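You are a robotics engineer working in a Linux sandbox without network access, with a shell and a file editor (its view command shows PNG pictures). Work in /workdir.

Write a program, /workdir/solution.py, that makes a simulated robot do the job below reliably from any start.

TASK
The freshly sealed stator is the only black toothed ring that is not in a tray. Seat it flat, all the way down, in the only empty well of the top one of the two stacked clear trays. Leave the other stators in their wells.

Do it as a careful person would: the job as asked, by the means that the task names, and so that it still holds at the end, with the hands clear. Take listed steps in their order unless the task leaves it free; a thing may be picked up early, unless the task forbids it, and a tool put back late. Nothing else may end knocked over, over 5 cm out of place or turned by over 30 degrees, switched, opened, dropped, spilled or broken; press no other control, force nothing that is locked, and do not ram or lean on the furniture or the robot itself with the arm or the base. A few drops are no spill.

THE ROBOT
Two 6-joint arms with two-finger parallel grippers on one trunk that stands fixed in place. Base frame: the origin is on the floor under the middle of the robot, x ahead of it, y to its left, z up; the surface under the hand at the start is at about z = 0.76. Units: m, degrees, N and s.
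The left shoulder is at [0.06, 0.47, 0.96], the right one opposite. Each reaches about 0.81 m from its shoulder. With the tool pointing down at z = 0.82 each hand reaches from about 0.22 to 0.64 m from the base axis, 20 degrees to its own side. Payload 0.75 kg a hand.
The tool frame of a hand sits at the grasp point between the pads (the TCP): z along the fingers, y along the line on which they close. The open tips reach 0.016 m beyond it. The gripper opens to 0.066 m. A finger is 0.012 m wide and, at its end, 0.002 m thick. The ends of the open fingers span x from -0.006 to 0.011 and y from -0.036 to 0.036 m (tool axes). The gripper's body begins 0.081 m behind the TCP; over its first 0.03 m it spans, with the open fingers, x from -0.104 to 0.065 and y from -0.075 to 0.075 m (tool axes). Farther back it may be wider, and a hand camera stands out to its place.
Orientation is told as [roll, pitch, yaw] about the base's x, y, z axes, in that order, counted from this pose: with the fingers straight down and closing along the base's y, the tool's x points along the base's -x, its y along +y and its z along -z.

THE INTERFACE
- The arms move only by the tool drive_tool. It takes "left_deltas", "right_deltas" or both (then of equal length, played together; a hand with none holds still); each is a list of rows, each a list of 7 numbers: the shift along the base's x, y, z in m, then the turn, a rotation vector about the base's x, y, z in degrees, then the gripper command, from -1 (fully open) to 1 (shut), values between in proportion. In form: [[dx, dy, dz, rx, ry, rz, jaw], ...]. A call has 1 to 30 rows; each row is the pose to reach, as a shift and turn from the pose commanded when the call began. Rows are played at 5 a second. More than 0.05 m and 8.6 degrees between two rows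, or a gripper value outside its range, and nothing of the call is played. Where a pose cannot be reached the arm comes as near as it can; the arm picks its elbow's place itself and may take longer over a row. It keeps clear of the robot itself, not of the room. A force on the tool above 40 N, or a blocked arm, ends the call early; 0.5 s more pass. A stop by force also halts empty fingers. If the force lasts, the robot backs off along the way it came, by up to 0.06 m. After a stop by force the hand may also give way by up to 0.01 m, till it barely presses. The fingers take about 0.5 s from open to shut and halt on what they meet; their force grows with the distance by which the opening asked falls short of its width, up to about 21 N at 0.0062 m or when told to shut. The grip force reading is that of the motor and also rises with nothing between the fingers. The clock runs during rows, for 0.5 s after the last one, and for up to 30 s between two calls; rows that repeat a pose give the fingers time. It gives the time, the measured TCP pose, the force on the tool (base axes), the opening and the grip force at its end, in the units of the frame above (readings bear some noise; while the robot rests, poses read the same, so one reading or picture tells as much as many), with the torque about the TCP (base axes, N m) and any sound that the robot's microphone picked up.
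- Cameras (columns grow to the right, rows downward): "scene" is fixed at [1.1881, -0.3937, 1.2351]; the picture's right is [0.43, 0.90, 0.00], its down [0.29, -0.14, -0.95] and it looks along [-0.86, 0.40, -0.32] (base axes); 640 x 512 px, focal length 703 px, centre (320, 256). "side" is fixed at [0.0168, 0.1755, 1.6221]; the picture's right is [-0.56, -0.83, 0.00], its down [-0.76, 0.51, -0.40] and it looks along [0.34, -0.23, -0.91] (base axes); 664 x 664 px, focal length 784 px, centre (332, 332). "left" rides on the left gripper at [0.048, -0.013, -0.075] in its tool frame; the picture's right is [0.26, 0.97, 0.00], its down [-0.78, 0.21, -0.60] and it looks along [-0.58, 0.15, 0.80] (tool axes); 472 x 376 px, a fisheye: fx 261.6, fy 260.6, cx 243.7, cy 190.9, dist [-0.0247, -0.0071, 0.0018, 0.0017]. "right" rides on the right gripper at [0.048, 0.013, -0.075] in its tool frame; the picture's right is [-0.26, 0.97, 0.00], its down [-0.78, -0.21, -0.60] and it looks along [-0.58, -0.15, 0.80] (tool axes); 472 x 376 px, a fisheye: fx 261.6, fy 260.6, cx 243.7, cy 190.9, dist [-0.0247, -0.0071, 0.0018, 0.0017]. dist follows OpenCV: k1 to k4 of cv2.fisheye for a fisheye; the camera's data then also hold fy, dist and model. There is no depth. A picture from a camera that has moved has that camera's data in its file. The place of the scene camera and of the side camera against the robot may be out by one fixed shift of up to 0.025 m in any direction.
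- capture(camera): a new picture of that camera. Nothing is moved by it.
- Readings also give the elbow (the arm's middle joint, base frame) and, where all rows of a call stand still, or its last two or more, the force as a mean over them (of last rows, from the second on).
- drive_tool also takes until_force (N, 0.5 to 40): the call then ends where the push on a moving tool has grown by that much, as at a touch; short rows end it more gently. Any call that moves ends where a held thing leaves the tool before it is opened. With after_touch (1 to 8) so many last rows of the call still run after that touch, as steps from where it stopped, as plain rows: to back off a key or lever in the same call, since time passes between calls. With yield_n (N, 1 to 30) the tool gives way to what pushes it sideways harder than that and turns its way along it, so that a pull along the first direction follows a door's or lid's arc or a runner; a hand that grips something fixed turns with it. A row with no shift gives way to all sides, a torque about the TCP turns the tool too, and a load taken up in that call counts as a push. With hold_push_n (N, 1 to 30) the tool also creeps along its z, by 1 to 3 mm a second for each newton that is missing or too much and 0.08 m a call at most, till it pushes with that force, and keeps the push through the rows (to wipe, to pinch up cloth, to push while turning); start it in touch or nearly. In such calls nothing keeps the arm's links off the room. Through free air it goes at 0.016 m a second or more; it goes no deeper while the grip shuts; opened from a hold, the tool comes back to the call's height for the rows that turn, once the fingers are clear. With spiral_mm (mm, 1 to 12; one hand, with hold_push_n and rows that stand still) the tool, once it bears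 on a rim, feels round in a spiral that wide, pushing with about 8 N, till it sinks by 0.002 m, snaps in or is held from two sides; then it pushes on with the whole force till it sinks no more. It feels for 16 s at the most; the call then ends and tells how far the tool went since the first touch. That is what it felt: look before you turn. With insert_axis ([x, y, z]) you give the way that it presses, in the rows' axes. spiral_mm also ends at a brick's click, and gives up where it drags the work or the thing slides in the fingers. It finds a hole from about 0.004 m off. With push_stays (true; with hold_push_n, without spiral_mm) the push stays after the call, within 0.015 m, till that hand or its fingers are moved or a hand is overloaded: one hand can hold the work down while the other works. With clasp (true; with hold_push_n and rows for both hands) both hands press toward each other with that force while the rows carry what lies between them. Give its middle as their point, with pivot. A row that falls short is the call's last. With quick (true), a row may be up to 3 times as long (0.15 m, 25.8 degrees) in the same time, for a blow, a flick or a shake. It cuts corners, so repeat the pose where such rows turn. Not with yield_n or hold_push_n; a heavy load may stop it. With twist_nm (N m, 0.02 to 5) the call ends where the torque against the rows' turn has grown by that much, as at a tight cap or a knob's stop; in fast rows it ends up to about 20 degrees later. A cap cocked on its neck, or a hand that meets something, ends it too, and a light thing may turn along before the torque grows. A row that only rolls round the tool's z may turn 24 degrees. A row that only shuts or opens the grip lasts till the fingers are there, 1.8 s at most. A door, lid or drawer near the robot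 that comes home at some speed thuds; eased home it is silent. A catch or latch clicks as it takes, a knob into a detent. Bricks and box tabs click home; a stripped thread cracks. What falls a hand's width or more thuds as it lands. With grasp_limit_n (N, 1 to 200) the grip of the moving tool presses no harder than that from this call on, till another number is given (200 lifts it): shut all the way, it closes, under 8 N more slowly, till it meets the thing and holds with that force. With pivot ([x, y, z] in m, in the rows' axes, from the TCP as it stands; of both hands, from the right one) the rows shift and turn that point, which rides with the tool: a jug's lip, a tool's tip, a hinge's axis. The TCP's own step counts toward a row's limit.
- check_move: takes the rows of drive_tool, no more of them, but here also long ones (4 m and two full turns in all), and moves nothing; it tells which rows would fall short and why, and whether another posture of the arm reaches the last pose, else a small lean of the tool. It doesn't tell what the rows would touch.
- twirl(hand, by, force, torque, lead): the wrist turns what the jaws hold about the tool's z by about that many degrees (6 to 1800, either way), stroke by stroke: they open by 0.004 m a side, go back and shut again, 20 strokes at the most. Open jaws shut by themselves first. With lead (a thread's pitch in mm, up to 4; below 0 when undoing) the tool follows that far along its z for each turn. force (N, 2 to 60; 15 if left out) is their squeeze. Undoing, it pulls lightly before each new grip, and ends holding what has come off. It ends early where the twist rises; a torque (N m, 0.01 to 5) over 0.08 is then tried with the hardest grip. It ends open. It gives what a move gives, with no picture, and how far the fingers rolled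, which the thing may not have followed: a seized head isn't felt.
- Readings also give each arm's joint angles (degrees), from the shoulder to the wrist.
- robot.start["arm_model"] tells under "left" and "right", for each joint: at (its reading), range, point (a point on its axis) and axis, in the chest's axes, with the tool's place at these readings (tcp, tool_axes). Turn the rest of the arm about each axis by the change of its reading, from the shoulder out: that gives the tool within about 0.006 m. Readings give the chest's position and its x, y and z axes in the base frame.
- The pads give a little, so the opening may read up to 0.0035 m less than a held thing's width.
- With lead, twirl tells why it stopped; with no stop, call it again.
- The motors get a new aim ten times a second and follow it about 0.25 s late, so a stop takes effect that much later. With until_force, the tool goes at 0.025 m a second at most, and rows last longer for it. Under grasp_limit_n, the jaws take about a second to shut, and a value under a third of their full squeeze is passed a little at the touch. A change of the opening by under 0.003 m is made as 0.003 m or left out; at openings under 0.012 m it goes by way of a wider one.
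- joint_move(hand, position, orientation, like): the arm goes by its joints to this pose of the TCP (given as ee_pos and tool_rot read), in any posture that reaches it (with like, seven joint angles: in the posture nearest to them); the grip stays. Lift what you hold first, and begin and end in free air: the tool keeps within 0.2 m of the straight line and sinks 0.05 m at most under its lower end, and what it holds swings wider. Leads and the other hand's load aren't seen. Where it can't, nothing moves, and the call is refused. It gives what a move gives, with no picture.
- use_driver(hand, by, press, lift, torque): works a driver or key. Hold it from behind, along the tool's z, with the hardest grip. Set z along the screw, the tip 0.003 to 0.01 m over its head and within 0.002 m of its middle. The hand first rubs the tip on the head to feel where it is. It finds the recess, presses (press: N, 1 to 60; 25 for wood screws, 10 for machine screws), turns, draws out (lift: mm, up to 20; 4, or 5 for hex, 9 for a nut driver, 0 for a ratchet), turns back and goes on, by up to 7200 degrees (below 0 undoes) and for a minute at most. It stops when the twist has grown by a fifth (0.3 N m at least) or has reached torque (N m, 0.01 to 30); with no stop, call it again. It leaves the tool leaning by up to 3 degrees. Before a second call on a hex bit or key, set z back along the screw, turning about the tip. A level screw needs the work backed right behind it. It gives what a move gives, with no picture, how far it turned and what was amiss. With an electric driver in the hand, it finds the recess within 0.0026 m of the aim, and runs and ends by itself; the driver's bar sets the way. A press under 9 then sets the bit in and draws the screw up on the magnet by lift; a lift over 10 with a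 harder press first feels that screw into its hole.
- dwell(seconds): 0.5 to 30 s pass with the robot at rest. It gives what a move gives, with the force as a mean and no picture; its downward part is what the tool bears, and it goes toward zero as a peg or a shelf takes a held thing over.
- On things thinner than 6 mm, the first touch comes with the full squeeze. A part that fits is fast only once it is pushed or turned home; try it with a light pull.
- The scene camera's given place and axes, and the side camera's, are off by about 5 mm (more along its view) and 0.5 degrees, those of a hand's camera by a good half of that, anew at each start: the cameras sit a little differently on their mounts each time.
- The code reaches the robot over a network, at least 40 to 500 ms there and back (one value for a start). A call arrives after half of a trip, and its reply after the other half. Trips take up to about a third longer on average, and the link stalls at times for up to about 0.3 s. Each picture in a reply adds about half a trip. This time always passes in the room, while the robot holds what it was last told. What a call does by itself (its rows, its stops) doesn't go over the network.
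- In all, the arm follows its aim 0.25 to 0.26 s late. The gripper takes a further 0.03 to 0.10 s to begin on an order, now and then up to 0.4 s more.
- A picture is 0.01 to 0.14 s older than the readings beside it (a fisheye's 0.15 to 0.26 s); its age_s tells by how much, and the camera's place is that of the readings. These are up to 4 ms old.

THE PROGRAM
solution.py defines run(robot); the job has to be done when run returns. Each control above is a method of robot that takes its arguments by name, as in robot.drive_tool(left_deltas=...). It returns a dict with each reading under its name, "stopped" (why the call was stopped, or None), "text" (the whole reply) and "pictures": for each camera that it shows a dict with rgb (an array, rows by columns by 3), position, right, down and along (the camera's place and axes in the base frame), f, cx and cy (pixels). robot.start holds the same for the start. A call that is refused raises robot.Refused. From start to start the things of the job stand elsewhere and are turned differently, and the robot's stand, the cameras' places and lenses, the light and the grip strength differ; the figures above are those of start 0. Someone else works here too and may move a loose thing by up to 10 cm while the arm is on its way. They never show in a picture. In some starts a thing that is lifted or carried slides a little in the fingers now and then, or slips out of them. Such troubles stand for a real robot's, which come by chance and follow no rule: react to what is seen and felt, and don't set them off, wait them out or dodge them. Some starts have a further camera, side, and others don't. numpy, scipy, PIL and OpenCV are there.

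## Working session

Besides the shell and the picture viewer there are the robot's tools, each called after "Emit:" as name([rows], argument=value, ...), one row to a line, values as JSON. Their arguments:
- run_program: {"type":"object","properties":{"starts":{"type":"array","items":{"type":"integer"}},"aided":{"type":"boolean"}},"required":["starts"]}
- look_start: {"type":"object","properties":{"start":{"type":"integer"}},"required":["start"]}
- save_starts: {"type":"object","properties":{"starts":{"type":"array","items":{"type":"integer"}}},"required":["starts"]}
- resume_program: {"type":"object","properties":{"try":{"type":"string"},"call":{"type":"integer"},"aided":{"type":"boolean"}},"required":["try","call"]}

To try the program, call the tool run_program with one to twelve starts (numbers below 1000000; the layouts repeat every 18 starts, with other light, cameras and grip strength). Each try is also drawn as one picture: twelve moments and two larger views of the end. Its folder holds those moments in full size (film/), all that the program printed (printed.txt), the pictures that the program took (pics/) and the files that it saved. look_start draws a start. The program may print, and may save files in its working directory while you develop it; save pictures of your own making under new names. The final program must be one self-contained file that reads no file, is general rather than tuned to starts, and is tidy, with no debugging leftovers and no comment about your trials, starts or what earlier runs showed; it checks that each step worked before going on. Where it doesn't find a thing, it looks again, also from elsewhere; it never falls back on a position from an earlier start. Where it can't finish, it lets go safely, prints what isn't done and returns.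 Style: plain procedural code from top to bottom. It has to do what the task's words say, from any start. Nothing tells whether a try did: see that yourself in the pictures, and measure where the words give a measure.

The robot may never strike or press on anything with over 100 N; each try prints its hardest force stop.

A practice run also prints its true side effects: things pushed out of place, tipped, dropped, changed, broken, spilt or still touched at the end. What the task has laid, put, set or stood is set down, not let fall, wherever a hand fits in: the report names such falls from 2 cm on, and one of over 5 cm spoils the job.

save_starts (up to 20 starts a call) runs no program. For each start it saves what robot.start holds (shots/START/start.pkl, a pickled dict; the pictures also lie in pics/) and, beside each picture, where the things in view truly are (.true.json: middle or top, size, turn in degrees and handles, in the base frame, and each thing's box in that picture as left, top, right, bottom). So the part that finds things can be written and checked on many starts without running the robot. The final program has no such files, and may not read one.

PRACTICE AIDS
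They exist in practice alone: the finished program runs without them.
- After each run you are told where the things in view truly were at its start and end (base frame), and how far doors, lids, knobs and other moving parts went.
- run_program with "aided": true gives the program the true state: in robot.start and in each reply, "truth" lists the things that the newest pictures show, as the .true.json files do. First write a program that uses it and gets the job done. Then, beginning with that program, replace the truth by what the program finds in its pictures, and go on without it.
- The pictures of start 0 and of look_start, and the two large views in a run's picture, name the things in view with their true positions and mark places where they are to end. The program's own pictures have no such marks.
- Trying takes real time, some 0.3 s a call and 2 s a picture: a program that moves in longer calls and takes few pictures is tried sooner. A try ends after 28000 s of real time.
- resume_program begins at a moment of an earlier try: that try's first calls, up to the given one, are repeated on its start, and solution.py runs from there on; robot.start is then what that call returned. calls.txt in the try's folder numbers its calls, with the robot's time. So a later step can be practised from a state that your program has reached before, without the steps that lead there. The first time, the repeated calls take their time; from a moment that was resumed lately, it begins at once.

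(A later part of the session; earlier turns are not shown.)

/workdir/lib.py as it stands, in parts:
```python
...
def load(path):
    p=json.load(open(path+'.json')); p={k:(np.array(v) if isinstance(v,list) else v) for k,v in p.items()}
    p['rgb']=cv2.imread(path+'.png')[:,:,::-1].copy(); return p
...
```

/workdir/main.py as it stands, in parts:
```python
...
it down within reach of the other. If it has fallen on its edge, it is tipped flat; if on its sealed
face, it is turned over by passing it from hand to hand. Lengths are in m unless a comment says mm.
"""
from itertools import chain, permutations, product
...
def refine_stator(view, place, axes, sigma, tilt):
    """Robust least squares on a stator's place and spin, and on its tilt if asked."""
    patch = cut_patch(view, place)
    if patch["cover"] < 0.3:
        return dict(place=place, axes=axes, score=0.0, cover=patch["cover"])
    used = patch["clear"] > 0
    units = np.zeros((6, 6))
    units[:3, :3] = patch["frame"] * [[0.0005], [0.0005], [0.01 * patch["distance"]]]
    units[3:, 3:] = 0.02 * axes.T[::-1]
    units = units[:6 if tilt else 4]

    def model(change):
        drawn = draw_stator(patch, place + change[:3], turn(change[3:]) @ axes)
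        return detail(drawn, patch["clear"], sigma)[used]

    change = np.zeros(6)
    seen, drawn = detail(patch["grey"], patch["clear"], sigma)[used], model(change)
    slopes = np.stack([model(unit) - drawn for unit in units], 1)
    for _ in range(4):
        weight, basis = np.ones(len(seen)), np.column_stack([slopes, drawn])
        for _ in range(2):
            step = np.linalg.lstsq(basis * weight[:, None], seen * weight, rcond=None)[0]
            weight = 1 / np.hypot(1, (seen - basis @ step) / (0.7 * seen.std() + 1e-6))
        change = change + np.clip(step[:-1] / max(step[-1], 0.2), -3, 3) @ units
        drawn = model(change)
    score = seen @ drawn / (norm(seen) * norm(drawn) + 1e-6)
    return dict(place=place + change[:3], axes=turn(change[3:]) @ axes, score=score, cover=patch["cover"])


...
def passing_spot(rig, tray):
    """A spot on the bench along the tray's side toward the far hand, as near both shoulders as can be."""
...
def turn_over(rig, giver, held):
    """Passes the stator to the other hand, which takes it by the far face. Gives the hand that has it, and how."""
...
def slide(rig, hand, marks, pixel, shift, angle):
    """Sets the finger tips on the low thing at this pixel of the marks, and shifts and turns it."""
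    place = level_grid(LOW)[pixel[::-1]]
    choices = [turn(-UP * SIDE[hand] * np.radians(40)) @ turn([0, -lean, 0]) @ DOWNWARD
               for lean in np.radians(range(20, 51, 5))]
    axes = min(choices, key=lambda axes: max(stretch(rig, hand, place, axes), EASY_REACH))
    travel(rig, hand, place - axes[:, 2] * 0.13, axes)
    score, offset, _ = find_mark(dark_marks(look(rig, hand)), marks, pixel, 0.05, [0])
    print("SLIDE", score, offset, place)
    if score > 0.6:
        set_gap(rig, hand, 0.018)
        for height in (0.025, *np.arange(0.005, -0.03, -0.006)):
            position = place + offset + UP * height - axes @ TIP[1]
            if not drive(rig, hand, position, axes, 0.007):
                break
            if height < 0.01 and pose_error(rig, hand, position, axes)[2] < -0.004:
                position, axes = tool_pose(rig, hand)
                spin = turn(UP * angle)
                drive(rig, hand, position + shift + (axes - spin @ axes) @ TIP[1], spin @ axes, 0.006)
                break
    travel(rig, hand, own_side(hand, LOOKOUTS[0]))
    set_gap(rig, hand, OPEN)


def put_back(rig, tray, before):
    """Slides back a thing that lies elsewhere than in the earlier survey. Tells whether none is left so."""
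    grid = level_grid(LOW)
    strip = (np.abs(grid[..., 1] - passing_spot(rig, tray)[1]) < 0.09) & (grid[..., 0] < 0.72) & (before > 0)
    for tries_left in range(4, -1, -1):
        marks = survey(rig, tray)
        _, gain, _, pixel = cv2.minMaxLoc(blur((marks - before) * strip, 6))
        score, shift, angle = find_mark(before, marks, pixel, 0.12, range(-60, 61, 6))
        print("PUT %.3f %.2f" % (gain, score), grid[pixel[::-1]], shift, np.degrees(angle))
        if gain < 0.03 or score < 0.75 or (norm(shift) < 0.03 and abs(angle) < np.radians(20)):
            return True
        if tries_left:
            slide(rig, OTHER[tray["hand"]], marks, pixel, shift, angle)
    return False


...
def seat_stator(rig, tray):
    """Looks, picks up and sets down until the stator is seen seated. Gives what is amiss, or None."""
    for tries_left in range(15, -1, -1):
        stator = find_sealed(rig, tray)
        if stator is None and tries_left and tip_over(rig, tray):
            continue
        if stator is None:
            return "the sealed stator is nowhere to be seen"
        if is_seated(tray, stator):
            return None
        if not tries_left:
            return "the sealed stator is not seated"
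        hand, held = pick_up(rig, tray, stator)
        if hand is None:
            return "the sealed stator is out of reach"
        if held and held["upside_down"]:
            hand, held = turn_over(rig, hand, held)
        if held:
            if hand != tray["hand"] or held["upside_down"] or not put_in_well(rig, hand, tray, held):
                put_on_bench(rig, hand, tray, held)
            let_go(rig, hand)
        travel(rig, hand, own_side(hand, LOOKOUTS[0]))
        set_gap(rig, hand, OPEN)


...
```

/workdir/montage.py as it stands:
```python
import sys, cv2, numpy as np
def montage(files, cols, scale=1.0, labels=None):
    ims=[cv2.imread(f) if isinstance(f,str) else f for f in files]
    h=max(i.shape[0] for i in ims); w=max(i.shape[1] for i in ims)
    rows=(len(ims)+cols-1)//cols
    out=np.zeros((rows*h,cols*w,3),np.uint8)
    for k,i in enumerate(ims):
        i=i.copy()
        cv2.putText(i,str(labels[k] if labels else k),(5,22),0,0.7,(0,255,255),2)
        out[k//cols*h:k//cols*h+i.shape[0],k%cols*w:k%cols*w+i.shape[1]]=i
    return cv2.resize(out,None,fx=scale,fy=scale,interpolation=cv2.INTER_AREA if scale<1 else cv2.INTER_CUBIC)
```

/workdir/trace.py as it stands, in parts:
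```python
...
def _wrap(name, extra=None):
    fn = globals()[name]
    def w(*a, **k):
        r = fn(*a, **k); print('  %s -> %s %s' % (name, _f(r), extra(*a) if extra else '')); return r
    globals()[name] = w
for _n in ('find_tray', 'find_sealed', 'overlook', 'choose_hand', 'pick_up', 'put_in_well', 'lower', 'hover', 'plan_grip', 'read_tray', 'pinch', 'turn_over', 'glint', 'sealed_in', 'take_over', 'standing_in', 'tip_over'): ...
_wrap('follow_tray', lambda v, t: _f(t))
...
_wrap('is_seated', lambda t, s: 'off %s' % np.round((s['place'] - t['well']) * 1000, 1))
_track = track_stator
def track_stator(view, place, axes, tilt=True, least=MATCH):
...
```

```bash
cd /workdir; sed -n 156,330p runs/031_start159/trace.txt | cut -c1-210; cat runs/031_start159/printed.txt | tail -30; python3 -c "
import pickle
S=pickle.load(open('shots/0/start.pkl','rb'))
for k in ('left','right'): print(S['arm_model'][k]['range'], S['arm_model'][k]['at'])"
```

```text
  pick_up -> [left, held([  2.7 -25.8   9.9] n[-0.1 -0.4])] 
      t147 left to [0.3606 0.1323 0.8798] rot [0.1, 0.2, 15.3] err [-1.3  1.2  2.7] [-0.4 -0.4 -0.2] F [4.3, -5.6, -10.5] reach 0.466 
    #26 look left held_stator TRUTH [0.367, 0.104, 0.868] yaw -121.0 tilt 179
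     track fit([0.366  0.1055 0.8676] n[-1.2  1.4] yaw -121 s0.70 c0.68)
  held_stator -> view held([  2.8 -25.8   9.5] n[1.  1.7]) at [0.366  0.1055 0.8676] gap 0.0268
      t150 left to [0.333  0.2255 0.9902] rot [1.2, 1.6, -0.2] err [-2.8  1.7 -6.4] [ 0.5 -0.6  0.2] F [11.7, -11.1, -2.5] reach 0.438 
    #27 look left held_stator TRUTH [0.335, 0.197, 0.986] yaw -136.0 tilt 178
     track fit([0.3325 0.1984 0.9864] n[1.4 0.8] yaw -137 s0.73 c0.68)
  held_stator -> view held([  2.9 -25.6   9.7] n[0.2 2. ]) at [0.3325 0.1984 0.9864] gap 0.0268
      t154 left to [0.433  0.0106 0.9547] rot [-87.5, 1.6, 0.6] err [ 1.5  0.5 11.8] [-0.4 -1.6 -0.7] F [-11.2, 8.8, 3.5] reach 0.455 
      t155 left to [0.433  0.0106 0.9547] rot [-87.9, 1.0, -0.1] err [-1.3 -0.4  6. ] [-0.1 -1.  -0.1] F [0.7, -1.5, -11.8] reach 0.455 
      t156 left to [0.433  0.0106 0.9547] rot [-87.5, -0.3, -0.2] err [0.9 0.9 0.7] [-0.5  0.3  0. ] F [14.2, -9.4, -13.2] reach 0.455 
    #28 look left held_stator TRUTH [0.421, -0.007, 0.974] yaw 179.0 tilt 92
     track fit([ 0.4289 -0.003   0.9787] n[ 0.6 87.5] yaw 177 s0.63 c0.69)
  held_stator -> view held([  3.1 -25.2  11.6] n[-0.4  4.9]) at [ 0.4289 -0.003   0.9787] gap 0.0268
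      t161 right to [ 0.388  -0.1191  1.0034] rot [91.3, 0.6, -17.0] err [-0.4 -2.4 10.5] [ 0.9  2.6 -3. ] F [-11.9, -6.8, 5.6] reach 0.310 
      t162 right to [ 0.388  -0.1191  1.0034] rot [91.3, 3.4, -20.5] err [-0.6 -0.9 -0.3] [-0.2  0.1  0.5] F [13.4, 6.5, -10.7] reach 0.310 
    #29 look right take_over TRUTH [0.42, -0.007, 0.975] yaw 179.0 tilt 92
     track fit([ 0.4515 -0.0148  0.9784] n[ -3.6 -85.9] yaw -40 s0.43 c1.00)
     track fit([ 0.4482 -0.019   0.9779] n[  1.3 -88.6] yaw 179 s0.46 c1.00)
     track None
     track None
     track None
     track None
     track None
     track None
     track None
      t168 right to [ 0.4346 -0.0842  0.9989] rot [70.7, -41.3, 30.2] err [0.  1.2 4.8] [ 2.7 -2.  -1.2] F [-18.6, -8.1, 1.5] reach 0.477 
      t169 right to [ 0.4346 -0.0842  0.9989] rot [72.0, -43.8, 28.0] err [-0.6 -0.2  2.9] [ 0.6 -0.2 -0.1] F [20.2, 8.2, -4.8] reach 0.477 
    #30 look right pinch TRUTH [0.419, -0.007, 0.976] yaw 179.0 tilt 92
     track None
  pinch -> None 
  take_over -> None 
      t172 right to [ 0.4573 -0.1678  1.0204] rot [72.9, -43.8, 27.2] err [-1.5  0.9 -2.8] [-0.6 -0.3  0.2] F [-1.6, 1.3, -8.9] reach 0.476 
      t176 right to [ 0.27 -0.3   1.  ] rot [1.4, -0.2, 0.9] err [  4.5   1.5 -13.4] [ 0.8  3.  -0.9] F [5.3, 4.8, 2.5] reach 0.361 
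      t182 left to [0.333  0.2242 0.9938] rot [4.0, 1.2, -2.2] err [ -2.9   1.6 -14.5] [ 0.9 -1.6  2.2] F [4.3, -2.0, -8.8] reach 0.444 
      t183 left to [0.333  0.2242 0.9938] rot [5.2, -0.2, -0.1] err [ 1.5 -0.8  1.1] [-0.3 -0.2  0.1] F [12.8, -11.2, 0.2] reach 0.444 
    #31 look left held_stator TRUTH [0.331, 0.2, 0.978] yaw -145.0 tilt 175
     track fit([0.3276 0.2009 0.9777] n[ 2.5 -3.1] yaw -146 s0.76 c0.70)
  held_stator -> view held([  3.9 -25.4  12.7] n[-2.7  2.1]) at [0.3276 0.2009 0.9777] gap 0.026
  turn_over -> [left, held([  3.9 -25.4  12.7] n[-2.7  2.1])] 
      t184 left to [0.3309 0.2258 1.0215] rot [2.2, -2.6, 0.0] err [-1.6  0.6 -0.7] [-0.1 -0.1 -0. ] F [2.2, -1.8, -9.9] reach 0.447 
    #32 look left held_stator TRUTH [0.332, 0.199, 1.006] yaw -145.0 tilt 175
     track fit([0.3294 0.2001 1.0056] n[-3.7 -1.4] yaw -146 s0.75 c0.71)
  held_stator -> view held([  3.8 -25.7  15.5] n[1.1 0.8]) at [0.3294 0.2001 1.0056] gap 0.0258
      t188 left to [0.2915 0.1203 0.8288] rot [1.1, 0.3, 0.3] err [ 6.5 -7.6  1.7] [-0.3  0.8 -0.3] F [-6.6, 11.4, 2.1] reach 0.429 
      t189 left to [0.2915 0.1203 0.8288] rot [0.8, 1.3, -0.3] err [-0.3 -0.7  1.2] [ 0.  -0.2  0.3] F [-8.7, 11.5, 0.0] reach 0.429 
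    #33 look left held_stator TRUTH [0.288, 0.093, 0.812] yaw -147.0 tilt 179
     track fit([0.2872 0.0955 0.8117] n[0.3 0.1] yaw -147 s0.78 c0.71)
  held_stator -> view held([  4.1 -25.7  15.6] n[1.  0.9]) at [0.2872 0.0955 0.8117] gap 0.0256
      t191 left to [0.2918 0.1202 0.8009] rot [1.1, 1.0, -0.2] err [ 1.4 -1.5  0.2] [-0.2 -0.   0.2] F [1.9, -1.3, 3.9] reach 0.426 
      t192 left to [0.2918 0.1202 0.7839] rot [0.6, 0.7, 0.5] err [-1.   0.4 -4. ] [ 0.3  0.3 -0.5] F [-4.2, 5.8, 9.4] reach 0.425 
  lower -> None 
      t198 left to [0.2929 0.1196 0.833 ] rot [0.5, 0.3, 1.1] err [-3.2  1.5 -1.7] [ 0.1  0.4 -0.6] F [-0.3, -0.6, -9.6] reach 0.430 
      t199 left to [0.2961 0.1181 0.885 ] rot [0.4, 0.3, 1.1] err [-1.3  1.9  0. ] [ 0.1  0.  -0. ] F [0.6, -0.6, -9.3] reach 0.444 
      t202 left to [0.32 0.14 1.04] rot [-0.1, 0.1, -0.5] err [-3.4  7.  -0.6] [ 0.1 -0.1  0.5] F [0.8, -3.1, -7.1] reach 0.505 
      t206 left to [0.27 0.3  1.  ] rot [-0.6, -0.1, -0.2] err [ 3.1 -2.1 -7. ] [0.6 0.1 0.2] F [9.7, -8.8, 4.1] reach 0.361 
      t208 right to [ 0.3257 -0.0719  1.0244] rot [1.9, 3.0, -0.1] err [-3.  -2.6  8.9] [ 0.3 -0.2  0.2] F [-13.3, -19.2, -8.9] reach 0.547 
    #34 look right overlook TRUTH [0.289, 0.091, 0.773] yaw -146.0 tilt 180
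  read_tray -> tray([ 0.3968 -0.052   0.804 ] steps [[0.0017, 0.1169], [-0.1078, 0.0013]] cells 12 n[-0.2  0.5]) 
  overlook -> view 
  sealed_in -> fit([0.2856 0.0957 0.7793] n[ 0.4 -4.7] yaw 169 s0.91 c0.72) 
  find_sealed -> fit([0.2856 0.0957 0.7793] n[ 0.4 -4.7] yaw 169 s0.91 c0.72) 
  is_seated -> False off [-110.3  146.   -24.7]
  plan_grip -> grip([-25.    0.4  12. ] lean 20) 
  choose_hand -> [right, 0.585] 
  plan_grip -> grip([-25.    0.4  12. ] lean 20) 
      t219 right to [0.3066 0.0648 0.8951] rot [4.3, -21.6, 78.5] err [0.9 1.5 2.1] [ 4.1 -0.6 -1.2] F [-10.2, -20.3, 0.9] reach 0.523 
      t220 right to [0.3066 0.0648 0.8951] rot [4.7, -25.3, 77.1] err [-1.6  0.3  5.2] [ 0.4 -0.2 -0.1] F [12.7, 23.7, -2.4] reach 0.523 
    #35 look right hover TRUTH [0.289, 0.091, 0.773] yaw -146.0 tilt 180
     track fit([0.2923 0.0897 0.7794] n[-0.7 -2.3] yaw -12 s0.89 c0.93)
  hover -> fit([0.2923 0.0897 0.7794] n[-0.7 -2.3] yaw -12 s0.89 c0.93) 
  plan_grip -> grip([-25.   -0.4  12. ] lean 20) 
      t221 right to [0.2666 0.0905 0.8812] rot [2.3, -23.9, 77.1] err [ 1.1 -0.3 -4.7] [-0.3  0.6 -0.2] F [-8.7, -19.7, -0.4] reach 0.533 
      t224 right to [0.267  0.0919 0.8462] rot [2.8, -23.3, 76.5] err [-0.7  2.7  0.9] [0.2 0.1 0.2] F [-2.3, -5.2, 4.0] reach 0.529 
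    #36 look right pinch TRUTH [0.289, 0.091, 0.773] yaw -146.0 tilt 180
     track fit([0.2908 0.0883 0.7773] n[-1.8 -1.1] yaw -12 s0.82 c0.97)
  glint -> 0.0017091489547797092 
      t226 right to [0.265  0.0923 0.8166] rot [1.6, -23.0, 77.3] err [ 0.2 -2.1 -1.8] [-0.5 -0.   0. ] F [-8.0, -21.7, 2.4] reach 0.528 
    #37 look right pinch TRUTH [0.289, 0.091, 0.773] yaw -146.0 tilt 180
     track fit([0.2917 0.0893 0.7778] n[-2.3 -1.8] yaw -12 s0.80 c0.87)
      t228 right to [0.2666 0.0936 0.7889] rot [1.4, -23.0, 77.4] err [0.4 1.3 0.3] [ 0.2 -0.4  0.4] F [1.9, 5.3, 6.0] reach 0.525 
    #38 look right pinch TRUTH [0.289, 0.091, 0.773] yaw -146.0 tilt 180
     track fit([0.2918 0.0887 0.7773] n[-2.  -2.1] yaw -12 s0.71 c0.75)
    #39 look right held_stator TRUTH [0.29, 0.088, 0.773] yaw -150.0 tilt 179
     track fit([0.2924 0.086  0.7781] n[-3.2 -3.3] yaw -16 s0.72 c0.70)
  held_stator -> view held([  5.1 -25.5   9.9] n[-18.2   0.8]) at [0.2924 0.086  0.7781] gap 0.028
  pinch -> held([  5.1 -25.5   9.9] n[-18.2   0.8]) 
  pick_up -> [right, held([  5.1 -25.5   9.9] n[-18.2   0.8])] 
      t232 right to [0.268  0.093  0.8814] rot [3.8, -17.9, 76.5] err [ 0.6  1.8 11.9] [ 1.3 -0.3  0.3] F [-1.1, -2.2, -12.3] reach 0.551 
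      t233 right to [0.268  0.093  0.8814] rot [3.9, -19.0, 76.9] err [ 0.3 -0.1  1.1] [ 0.3 -0.1 -0.2] F [5.4, 13.0, -7.7] reach 0.551 
    #40 look right held_stator TRUTH [0.292, 0.087, 0.864] yaw -151.0 tilt 176
     track fit([0.2926 0.0861 0.8691] n[-0.9 -0.6] yaw -15 s0.68 c0.69)
  held_stator -> view held([  4.9 -25.9   9.8] n[-17.1   1.6]) at [0.2926 0.0861 0.8691] gap 0.028
      t238 right to [ 0.3317 -0.1744  0.9915] rot [1.8, -20.4, -0.4] err [ -2.8  -6.7 -22.2] [1.6 5.8 0.1] F [11.1, 15.3, -1.3] reach 0.423 
      t239 right to [ 0.3317 -0.1744  0.9915] rot [3.5, -14.6, -0.9] err [0.1 0.3 0.8] [-0.1  0.   0.2] F [1.0, 3.3, 4.6] reach 0.423 
    #41 look right held_stator TRUTH [0.335, -0.2, 0.979] yaw 129.0 tilt 179
     track fit([ 0.3298 -0.2     0.9782] n[-3.6  0.5] yaw -96 s0.72 c0.69)
  held_stator -> view held([  5.2 -25.7  10.7] n[-13.5   2.1]) at [ 0.3298 -0.2     0.9782] gap 0.0268
      t244 right to [ 0.4325 -0.0125  1.0052] rot [93.6, 0.8, -11.6] err [ 2.2 -2.5  3.3] [ 0.2  2.3 -1.9] F [-12.5, -10.5, 3.1] reach 0.421 
      t245 right to [ 0.4325 -0.0125  1.0052] rot [92.8, 3.5, -13.6] err [-1.6 -0.3  4.9] [ 0.3 -0.5  0.1] F [14.9, 10.3, -11.1] reach 0.421 
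    #42 look right held_stator TRUTH [0.415, 0.014, 0.968] yaw -179.0 tilt 89
     track fit([0.4314 0.0013 0.9746] n[ -3.6 -86.4] yaw 179 s0.58 c0.69)
  held_stator -> view held([  5.6 -26.1  11.7] n[-10.1   2.4]) at [0.4314 0.0013 0.9746] gap 0.0258
      t249 left to [0.391  0.1181 0.9489] rot [-89.5, 0.9, 20.4] err [-1.2  2.8 10.8] [-0.2 -1.  -0.4] F [-6.6, 4.2, 8.1] reach 0.310 
      t250 left to [0.391  0.1181 0.9489] rot [-89.9, 0.6, 19.7] err [ 1.7 -0.8  1.6] [ 0.1 -0.6  0.3] F [9.8, -6.2, -12.0] reach 0.310 
    #43 look left take_over TRUTH [0.414, 0.014, 0.969] yaw -179.0 tilt 89
     track fit([0.4376 0.0168 0.978 ] n[15.3 74.7] yaw 165 s0.38 c0.95)
     track None
     track None
     track fit([0.4421 0.0087 0.9717] n[ 8.4 75.8] yaw 171 s0.36 c0.97)
     track fit([0.4328 0.0183 0.9747] n[ 8.3 81.6] yaw 172 s0.46 c0.96)
     track None
     track None
     track None
     track None
      t255 left to [0.4379 0.0848 0.949 ] rot [-87.9, 9.3, 11.9] err [-1.1  0.4  2.3] [ 0.3  0.2 -0.1] F [-11.1, 5.3, 5.7] reach 0.388 
    #44 look left pinch TRUTH [0.414, 0.013, 0.97] yaw -179.0 tilt 89
     track fit([0.4246 0.017  0.976 ] n[-1.5 88.5] yaw -179 s0.65 c0.85)
  glint -> 0.009101404188405717 
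      t256 left to [0.4181 0.0566 0.9514] rot [-85.7, 10.6, 21.7] err [ 1.4 -0.1  1.7] [-0.7  0.2  0.2] F [11.0, -7.5, -9.6] reach 0.366 
    #45 look left pinch TRUTH [0.414, 0.013, 0.97] yaw -179.0 tilt 89
     track fit([0.4243 0.0174 0.9746] n[-3.8 86. ] yaw -176 s0.46 c0.86)
      t258 left to [0.4177 0.0294 0.9505] rot [-84.7, 10.8, 24.5] err [-1.   0.5  0.8] [-0.2  0.4 -0.1] F [-6.7, 9.5, 2.7] reach 0.380 
    #46 look left pinch TRUTH [0.414, 0.013, 0.971] yaw -179.0 tilt 89
     track None
  pinch -> None 
  take_over -> None 
      t261 left to [0.383  0.1111 0.9579] rot [-85.0, 11.4, 24.5] err [ 1.5 -0.4 -3.1] [ 0.5 -0.4 -0.1] F [9.1, -8.3, -9.1] reach 0.301 
      t265 left to [0.27 0.3  1.  ] rot [-2.0, 1.7, -1.7] err [ -2.9   3.2 -13.2] [ 2.  -1.7  1.7] F [3.9, -2.0, -8.1] reach 0.361 
      t272 right to [ 0.3333 -0.1744  0.9936] rot [4.3, -9.1, -2.0] err [ -0.8   1.9 -12. ] [-0.1  1.6  1.5] F [-9.6, -13.0, -7.0] reach 0.439 
      t273 right to [ 0.3333 -0.1744  0.9936] rot [4.5, -7.5, -0.6] err [-0.8  0.2 -0. ] [-0.3 -0.   0.1] F [0.4, 1.5, 5.1] reach 0.439 
    #47 look right held_stator TRUTH [0.336, -0.201, 0.977] yaw 125.0 tilt 176
     track fit([ 0.3315 -0.2002  0.9771] n[-6.5 -0.1] yaw -100 s0.63 c0.70)
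  held_stator -> view held([  5.3 -26.4  14.6] n[-3.5  2.7]) at [ 0.3315 -0.2002  0.9771] gap 0.0258
  turn_over -> [right, held([  5.3 -26.4  14.6] n[-3.5  2.7])] 
      t274 right to [ 0.336  -0.1746  1.0232] rot [4.0, -0.7, -0.3] err [-0.2 -0.1 -0. ] [ 0.4 -0.3 -0.1] F [-12.6, -11.9, -10.4] reach 0.470 
    #48 look right held_stator TRUTH [0.336, -0.201, 1.007] yaw 125.0 tilt 177
     track fit([ 0.3324 -0.2003  1.0081] n[-0.2  0.2] yaw -100 s0.62 c0.69)
  held_stator -> view held([  4.5 -26.3  13.8] n[-3.1  2.5]) at [ 0.3324 -0.2003  1.0081] gap 0.0258
STOP-SHORT t279 right hand out of reach, approached as far as the arm can: row 21 (row 21: the arm is stretched; short by 0.016 m and 6.0 degrees)
      t279 right to [0.266  0.0865 0.8791] rot [5.7, -0.4, 113.5] err [-3.6 15.3 -2.4] [5.4 1.  6.2] F [-4.4, -11.2, -0.5] reach 0.605 
      t280 right to [0.266  0.0865 0.8791] rot [6.0, -4.5, 119.5] err [ 1.3  2.7 25.9] [ 2.2 -1.2  0. ] F [10.5, 26.2, -6.1] reach 0.605 
      t282 right to [0.266  0.0865 0.8791] rot [2.9, -6.5, 120.3] err [ -0.7  -3.  -16.2] [-1.1  0.5 -0.7] F [9.5, 21.2, -4.5] reach 0.605 
    #49 look right held_stator TRUTH [0.291, 0.098, 0.875] yaw -116.0 tilt 177
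     track fit([0.2907 0.0997 0.8809] n[-0.  -2.7] yaw 21 s0.67 c0.69)
  held_stator -> view held([  4.3 -26.2  13.5] n[-1.4  3. ]) at [0.2907 0.0997 0.8809] gap 0.0258
      t283 right to [0.2661 0.0869 0.8788] rot [4.4, -3.8, 119.3] err [ 2.   3.7 -2.6] [0.4 0.1 0.3] F [3.0, 3.9, 1.6] reach 0.610 
    #50 look right held_stator TRUTH [0.289, 0.09, 0.86] yaw -117.0 tilt 174
     track fit([0.2883 0.0918 0.8657] n[-0.6  1.2] yaw 20 s0.65 c0.69)
  held_stator -> view held([  4.7 -26.1  14.3] n[-2.4  3. ]) at [0.2883 0.0918 0.8657] gap 0.0258
STOP t285 in drive/lower at [0.2649, 0.0834, 0.8304] F [-3.8, -7.4, -2.1]: stopped in row 6 (right hand): the force on the tool passed its limit at 40
      t285 right to [0.2662 0.087  0.8008] rot [5.4, -3.7, 119.2] err [  1.3   3.6 -29.6] [ 1.7 -0.2  0.4] F [-3.8, -7.4, -2.1] reach 0.598 stop
  lower -> None 
STOP t286 in set_gap/seat_stator at [0.2624, 0.078, 0.8155] F [-2.9, -8.0, 0.4]: stopped in row 1 (right hand): the force on the tool passed its limit at 40
      t288 right to [0.2624 0.078  0.8605] rot [7.1, -2.6, 118.6] err [0.6 0.4 8.2] [ 0.5 -0.4  0.3] F [-3.3, -7.6, 0.2] reach 0.606 
STOP-SHORT t289 right hand out of reach, approached as far as the arm can: row 2 (row 2: the arm is stretched; short by 0.012 m and 1.0 degrees)
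      t289 right to [0.2618 0.0776 0.885 ] rot [6.9, -2.8, 118.9] err [ 0.  -0.4 15.4] [-0.3  0.1 -0.3] F [0.8, 3.2, -2.0] reach 0.612 
STOP-SHORT t290 right hand out of reach, approached as far as the arm can: row 2 (row 2: the arm is stretched; short by 0.006 m and 1.0 degrees)
      t290 right to [0.2618 0.0776 0.885 ] rot [7.9, -1.9, 118.6] err [ 1.3  4.1 16.3] [ 1.  -0.4  0. ] F [1.0, 1.4, -3.0] reach 0.612 
STOP-SHORT t291 right hand out of reach, approached as far as the arm can: row 2 (row 2: the arm is stretched; short by 0.013 m and 1.0 degrees)
      t291 right to [0.2618 0.0776 0.885 ] rot [7.9, -1.9, 118.6] err [ 1.2  4.1 15.8] [ 1.  -0.4  0. ] F [2.2, 4.5, -6.7] reach 0.612 
      t296 right to [ 0.32 -0.14  1.04] rot [-2.9, -2.7, 0.5] err [ -4.9  -6.5 -11.3] [ 4.6  5.2 -0.4] F [11.2, 15.3, 2.5] reach 0.505 
      t297 right to [ 0.32 -0.14  1.04] rot [1.7, 2.6, 0.0] err [ 0.   0.  -0.3] [ 0.  -0.1  0.1] F [14.4, 17.5, 6.6] reach 0.505 
      t300 left to [0.27 0.3  1.  ] rot [0.5, 0.6, 0.0] err [ 1.6 -1.5  4.6] [-0.5 -0.6  0. ] F [6.2, -5.0, 5.3] reach 0.361 
      t301 right to [ 0.3259 -0.0702  1.0239] rot [1.2, 2.6, -0.1] err [1.5 1.2 1.6] [ 0.5 -0.1  0.2] F [-12.3, -18.6, -7.2] reach 0.548 
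    #51 look right overlook TRUTH [0.281, 0.085, 0.773] yaw -121.0 tilt 180
  read_tray -> tray([ 0.3954 -0.0509  0.8037] steps [[0.0005, 0.1175], [-0.1083, 0.0014]] cells 12 n[-0.  -0.2]) 
  overlook -> view 
  sealed_in -> fit([0.2775 0.0885 0.776 ] n[ 0.8 -4.3] yaw -166 s0.90 c0.64) 
  find_sealed -> fit([0.2775 0.0885 0.776 ] n[ 0.8 -4.3] yaw -166 s0.90 c0.64) 
  is_seated -> False off [-117.9  140.1  -27.6]
  plan_grip -> grip([ 17.4 -18.   12. ] lean 15) 
  choose_hand -> [right, 0.585] 
  plan_grip -> grip([ 17.4 -18.   12. ] lean 15) 
STOP t286 in set_gap/seat_stator at [0.2624, 0.078, 0.8155] F [-2.9, -8.0, 0.4]: stopped in row 1 (right hand): the force on the tool passed its limit
STOP-SHORT t289 right hand out of reach, approached as far as the arm can: row 2 (row 2: the arm is stretched; short by 0.012 m and 1.0 degrees)
STOP-SHORT t290 right hand out of reach, approached as far as the arm can: row 2 (row 2: the arm is stretched; short by 0.006 m and 1.0 degrees)
STOP-SHORT t291 right hand out of reach, approached as far as the arm can: row 2 (row 2: the arm is stretched; short by 0.013 m and 1.0 degrees)
STOP t323 in drive/move at [0.2594, 0.0947, 0.8743] F [3.6, 9.9, 2.4]: stopped in row 8 (right hand): the held thing left the tool; the commanded 
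  turn_over -> [right, None] 
  turn_over -> [right, held([  6.2 -25.2  12.3] n[-20.1  -0.1])] 
  is_seated -> True off [ 5.9  1.8 -4.3]
None
PUT 0.012 0.93 [0.178 0.078 0.775] [ 0.    -0.002  0.   ] 0.0
PUT_BACK True
TUBE off [63. 16.] yaw -1.0 tilt 84
PUT 0.082 0.95 [0.568 0.13  0.775] [-0.058 -0.016  0.   ] 0.0
SLIDE 0.9536331295967102 [0.014 0.008 0.   ] [0.568 0.13  0.775]
PUT 0.016 0.99 [0.526 0.114 0.775] [-0.004  0.     0.   ] 0.0
PUT_BACK True
TUBE off [ 4. -1.] yaw -2.0 tilt 84
TUBE off [ -1. -71.] yaw 0.0 tilt 84
PUT 0.103 0.92 [0.51  0.046 0.775] [0.    0.068 0.   ] 0.0
SLIDE 0.9538919925689697 [0.008 0.008 0.   ] [0.51  0.046 0.775]
PUT 0.013 0.87 [0.138 0.032 0.775] [ 0.004 -0.008  0.   ] 6.000000000000001
PUT_BACK True
TUBE off [ 0. -4.] yaw -2.0 tilt 84
TUBE off [-4.  1.] yaw -26.0 tilt 84
PUT 0.054 0.91 [0.506 0.136 0.775] [-0.002 -0.016  0.   ] 24.000000000000004
SLIDE 0.982438862323761 [0.01  0.008 0.   ] [0.506 0.136 0.775]
PUT 0.027 0.97 [0.526 0.104 0.775] [-0.004  0.004  0.   ] 12.000000000000002
PUT_BACK True
TUBE off [ 3. -9.] yaw -15.0 tilt 84
cpu 69 s
[[-175.0, 175.0], [-104.0, 70.0], [0.0, 0.0], [2.0, 178.0], [-175.0, 175.0], [-105.0, 126.0], [-175.0, 175.0]] [50.56, 9.65, 0.0, 80.75, 0.13, 90.26, 50.48]
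[[-175.0, 175.0], [-104.0, 70.0], [0.0, 0.0], [2.0, 178.0], [-175.0, 175.0], [-105.0, 126.0], [-175.0, 175.0]] [52.27, 18.98, 0.0, 65.87, 0.03, 95.98, 52.14]
```

```bash
cd /workdir; for d in runs/*/; do f=$d/trace.txt; [ -f $f ] || continue; n=$(grep -c "take_over -> held" $f); m=$(grep -c "take_over -> None" $f); [ $((n+m)) -gt 0 ] && echo "$d ok $n fail $m"; done; cat dev.py
```

```text
runs/015_start4/ ok 4 fail 0
runs/015_start7/ ok 1 fail 10
runs/017_start28/ ok 4 fail 1
runs/017_start7/ ok 4 fail 0
runs/018_start0/ ok 1 fail 0
runs/018_start10/ ok 1 fail 0
runs/020_start114/ ok 1 fail 0
runs/022_start135/ ok 3 fail 1
runs/022_start136/ ok 2 fail 0
runs/022_start137/ ok 1 fail 0
runs/025_start140/ ok 3 fail 1
runs/025_start141/ ok 1 fail 2
runs/025_start142/ ok 1 fail 0
runs/025_start144/ ok 1 fail 0
runs/025_start145/ ok 1 fail 0
runs/025_start146/ ok 1 fail 0
runs/031_start159/ ok 1 fail 2
import pickle, time
exec(open('/workdir/main.py').read())
from montage import montage
import lib
np.set_printoptions(linewidth=200, suppress=True, precision=4)
def thing(T, n): return [t for t in T if n in t['name']][0]
def logview(e):
    h=e['cam']; rig=dict(now=e['S']); rig[h]=dict(e['arm']); rig[h].setdefault('mount_seen',1)
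    return rig,(hand_view(rig,h,e['pic']) if h in('left','right') else make_view(e['pic']))
def loadlog(n): return pickle.load(open(f'/workdir/runs/{n}/log.pkl','rb'))
def overlay(v,fs,g=0.7):
    im=np.ascontiguousarray(lib.gam(v['rgb'][:,:,::-1],g)); a=np.linspace(0,6.283,40)
    for f in fs:
        if not f: continue
        for r,z in ((0.0385,0.013),(0.0135,0.0085)):
            P=f['place']+np.c_[r*np.cos(a),r*np.sin(a),0*a+z]@f['axes'].T
            cv2.polylines(im,[np.int32(pixels(v,P)*16)],True,(0,255,0),1,cv2.LINE_AA,4)
        u=pixels(v,f['place']+f['axes']@[0.033,0,0.013]); cv2.circle(im,tuple(u.astype(int).clip(-999,999)),2,(0,0,255),-1)
        u=pixels(v,f['place']); cv2.putText(im,'%d/%d'%(f.get('score',0)*100,f['place'][2]*1000),tuple((u+[-25,5]).astype(int).clip(-999,999)),0,0.4,(0,255,255))
    return im
class Fake:
    def __init__(s,i): s.start=pickle.load(open(f'/workdir/shots/{i}/start.pkl','rb'))
    def capture(s,camera): return s.start
```

```bash
cd /workdir; cp main.py tmp/main_v7_dbg.py; python3 - <<'E'
s=open('main.py').read()
s=s.replace('''    print("SLIDE", score, offset, place)
''','')
s=s.replace('''        print("PUT %.3f %.2f" % (gain, score), grid[pixel[::-1]], shift, np.degrees(angle))
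''','')
s=s.replace("for lean in np.radians(range(20, 51, 5))]","for lean in np.radians(range(20, 41, 5))]  # more would cross the wrist's dead point")
s=s.replace('''    strip = (np.abs(grid[..., 1] - passing_spot(rig, tray)[1]) < 0.09) & (grid[..., 0] < 0.72) & (before > 0)
''','''    strip = (np.abs(grid[..., :2] - [0.51, passing_spot(rig, tray)[1]]) < [0.21, 0.09]).all(2) & (before > 0)
''')
s=s.replace('''        if held and held["upside_down"]:
            hand, held = turn_over(rig, hand, held)
''','''        for _ in range(2):
            if held and held["upside_down"]:
                hand, held = turn_over(rig, hand, held)
''')
s=s.replace('''face, it is turned over by passing it from hand to hand. Lengths are in m unless a comment says mm.
''','''face, it is turned over by passing it from hand to hand. What a fall has knocked along the tray's side
is slid back at the end. Lengths are in m unless a comment says mm.
''')
open('main.py','w').write(s)
t=open('trace.py').read()
t=t.replace("'standing_in', 'tip_over')","'standing_in', 'tip_over', 'put_back')")
t=t.replace("_track = track_stator","_wrap('find_mark')\n_track = track_stator")
open('trace.py','w').write(t)
E
awk 'length>120{print FILENAME": "FNR}' main.py; cat main.py exp7.py trace.py > solution.py; python3 -c "import solution"; cat a22.py
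```

```text
from dev import *
import glob,sys
for d in sorted(glob.glob('runs/*/log.pkl')):
    if d[5:8]<sys.argv[1]: continue
    L=pickle.load(open(d,'rb')); first={}; last={}
    for e in L:
        for t in e['truth'] or []:
            if 'stator' in t['name'] and 'tray' not in t['name'] and 'sealed' not in t['name']: continue
            if 'centre' in t: first.setdefault(t['name'],t); last[t['name']]=t
    out=['%s %.0fmm %.0f deg'%(n,1000*norm(np.subtract(last[n]['centre'],first[n]['centre'])),last[n]['yaw']-first[n]['yaw']) for n in first if 'sealed' not in n and 'tray' not in n and norm(np.subtract(last[n]['centre'],first[n]['centre']))>0.0025]
    s=last['sealed stator']; print(d[5:-8],'tilt',s['tilt'],s['centre'][2],out)
```

Emit:
run_program(starts=[163,164], aided=true)

```text
start 163: the program ran to its end; ended at 320 s after 200 calls; force stops 0; side effects: none; picture: runs/032_start163/film.png
truly, at the start (base frame, m): sealed stator middle [0.294, 0.05, 0.773], turned 56.0 degrees; upper tray empty well top [0.45, -0.104, 0.789], turned -90.0 degrees; bare stator middle [0.34, -0.104, 0.802], turned -90.0 degrees; bare stator middle [0.34, -0.225, 0.802], turned -90.0 degrees; bare stator middle [0.338, -0.106, 0.774], turned -109.0 degrees; bare stator middle [0.45, -0.223, 0.802], turned -90.0 degrees; bare stator middle [0.34, -0.343, 0.802], turned -90.0 degrees; upper stator tray middle [0.504, -0.225, 0.805], turned -90.0 degrees; nozzle cap middle [0.52, 0.2, 0.784], turned -90.0 degrees; bare stator middle [0.339, -0.346, 0.774], turned 165.0 degrees; lower stator tray middle [0.503, -0.226, 0.778], turned -90.0 degrees; bare stator middle [0.45, -0.343, 0.802], turned -90.0 degrees; grooved block middle [0.32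, 0.3, 0.765], turned -90.0 degrees; bare stator middle [0.56, -0.105, 0.802], turned 160.0 degrees; bare stator middle [0.558, -0.226, 0.802], turned -165.0 degrees; bare stator middle [0.449, -0.346, 0.774], turned -144.0 degrees
truly, at the end (base frame, m): sealed stator middle [0.451, -0.101, 0.802], turned 36.0 degrees; upper tray empty well top [0.451, -0.105, 0.789], turned -90.0 degrees; nozzle cap middle [0.52, 0.2, 0.784], turned -90.0 degrees; sealant tube middle [0.603, 0.046, 0.77], turned -20.0 degrees; drip pan middle [0.528, 0.26, 0.768], turned -89.0 degrees; bare stator middle [0.34, -0.344, 0.802], turned -90.0 degrees; bare stator middle [0.341, -0.226, 0.802], turned -90.0 degrees; bare stator middle [0.339, -0.346, 0.774], turned 165.0 degrees; bare stator middle [0.561, -0.106, 0.802], turned 160.0 degrees; wash beaker middle [0.75, 0.17, 0.807], turned -90.0 degrees; bare stator middle [0.45, -0.344, 0.802], turned -90.0 degrees; bare stator middle [0.558, -0.105, 0.774], turned -7.0 degrees; bare stator middle [0.451, -0.224, 0.802], turned -90.0 degrees; bare stator middle [0.341, -0.104, 0.802], turned -90.0 degrees; grooved block middle [0.32, 0.3, 0.765], turned -90.0 degrees; bare stator middle [0.449, -0.346, 0.774], turned -144.0 degrees
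  is_seated -> True off [ 1.6  5.1 -1.9]
None
PUT_BACK True
TUBE off [49.  6.] yaw -1.0 tilt 84
PUT_BACK True
TUBE off [-2.  6.] yaw -1.0 tilt 84
TUBE off [ 16. -73.] yaw 0.0 tilt 84
PUT_BACK True
TUBE off [8. 1.] yaw 2.0 tilt 84
TUBE off [ -9. -14.] yaw -20.0 tilt 84
PUT_BACK True
TUBE off [ -9. -14.] yaw -20.0 tilt 84
cpu 18 s

start 164: the program ran to its end; ended at 537 s after 313 calls; force stops 0; side effects: tube was pushed out of place; picture: runs/032_start164/film.png
truly, at the start (base frame, m): sealed stator middle [0.378, 0.071, 0.773], turned 70.0 degrees; upper tray empty well top [0.4, -0.104, 0.789], turned -90.0 degrees; bare stator middle [0.29, -0.104, 0.802], turned -90.0 degrees; bare stator middle [0.29, -0.225, 0.802], turned -90.0 degrees; bare stator middle [0.4, -0.223, 0.802], turned -90.0 degrees; bare stator middle [0.288, -0.106, 0.774], turned -109.0 degrees; upper stator tray middle [0.454, -0.225, 0.805], turned -90.0 degrees; lower stator tray middle [0.453, -0.226, 0.778], turned -90.0 degrees; nozzle cap middle [0.47, 0.2, 0.784], turned -90.0 degrees; bare stator middle [0.51, -0.105, 0.802], turned 160.0 degrees; bare stator middle [0.29, -0.343, 0.802], turned -90.0 degrees; bare stator middle [0.508, -0.226, 0.802], turned -165.0 degrees; bare stator middle [0.4, -0.343, 0.802], turned -90.0 degrees; grooved block middle [0.27, 0.3, 0.765], turned -90.0 degrees; bare stator middle [0.508, -0.105, 0.774], turned -7.0 degrees; bare stator middle [0.289, -0.346, 0.774], turned 165.0 degrees
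truly, at the end (base frame, m): sealed stator middle [0.403, -0.107, 0.802], turned -34.0 degrees; upper tray empty well top [0.401, -0.108, 0.789], turned -91.0 degrees; sealant tube middle [0.58, -0.01, 0.77], turned 19.0 degrees; bare stator middle [0.289, -0.345, 0.802], turned -91.0 degrees; bare stator middle [0.29, -0.227, 0.802], turned -91.0 degrees; bare stator middle [0.511, -0.109, 0.802], turned 160.0 degrees; bare stator middle [0.508, -0.106, 0.774], turned -7.0 degrees; bare stator middle [0.289, -0.346, 0.774], turned 165.0 degrees; bare stator middle [0.399, -0.347, 0.802], turned -91.0 degrees; drip pan middle [0.478, 0.26, 0.768], turned -89.0 degrees; bare stator middle [0.4, -0.226, 0.802], turned -91.0 degrees; bare stator middle [0.621, -0.111, 0.802], turned -70.0 degrees; wash beaker middle [0.7, 0.17, 0.807], turned -90.0 degrees; bare stator middle [0.399, -0.346, 0.774], turned -144.0 degrees; bare stator middle [0.618, -0.106, 0.774], turned 44.0 degrees; bare stator middle [0.291, -0.106, 0.802], turned -91.0 degrees
  is_seated -> True off [ 4.7  1.  -3.7]
None
PUT_BACK True
TUBE off [57. -7.] yaw 0.0 tilt 84
PUT_BACK True
TUBE off [ 8. -5.] yaw 0.0 tilt 84
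TUBE off [ 17. -69.] yaw 19.0 tilt 84
PUT_BACK False
TUBE off [ 17. -69.] yaw 19.0 tilt 84
STOP-SHORT t370 left hand out of reach, approached as far as the arm can: row 6 (row 6: the arm can't take that pose from this posture; short by 0.003
TUBE off [ 18. -70.] yaw 19.0 tilt 84
PUT_BACK False
TUBE off [ 18. -70.] yaw 19.0 tilt 84
cpu 26 s
```

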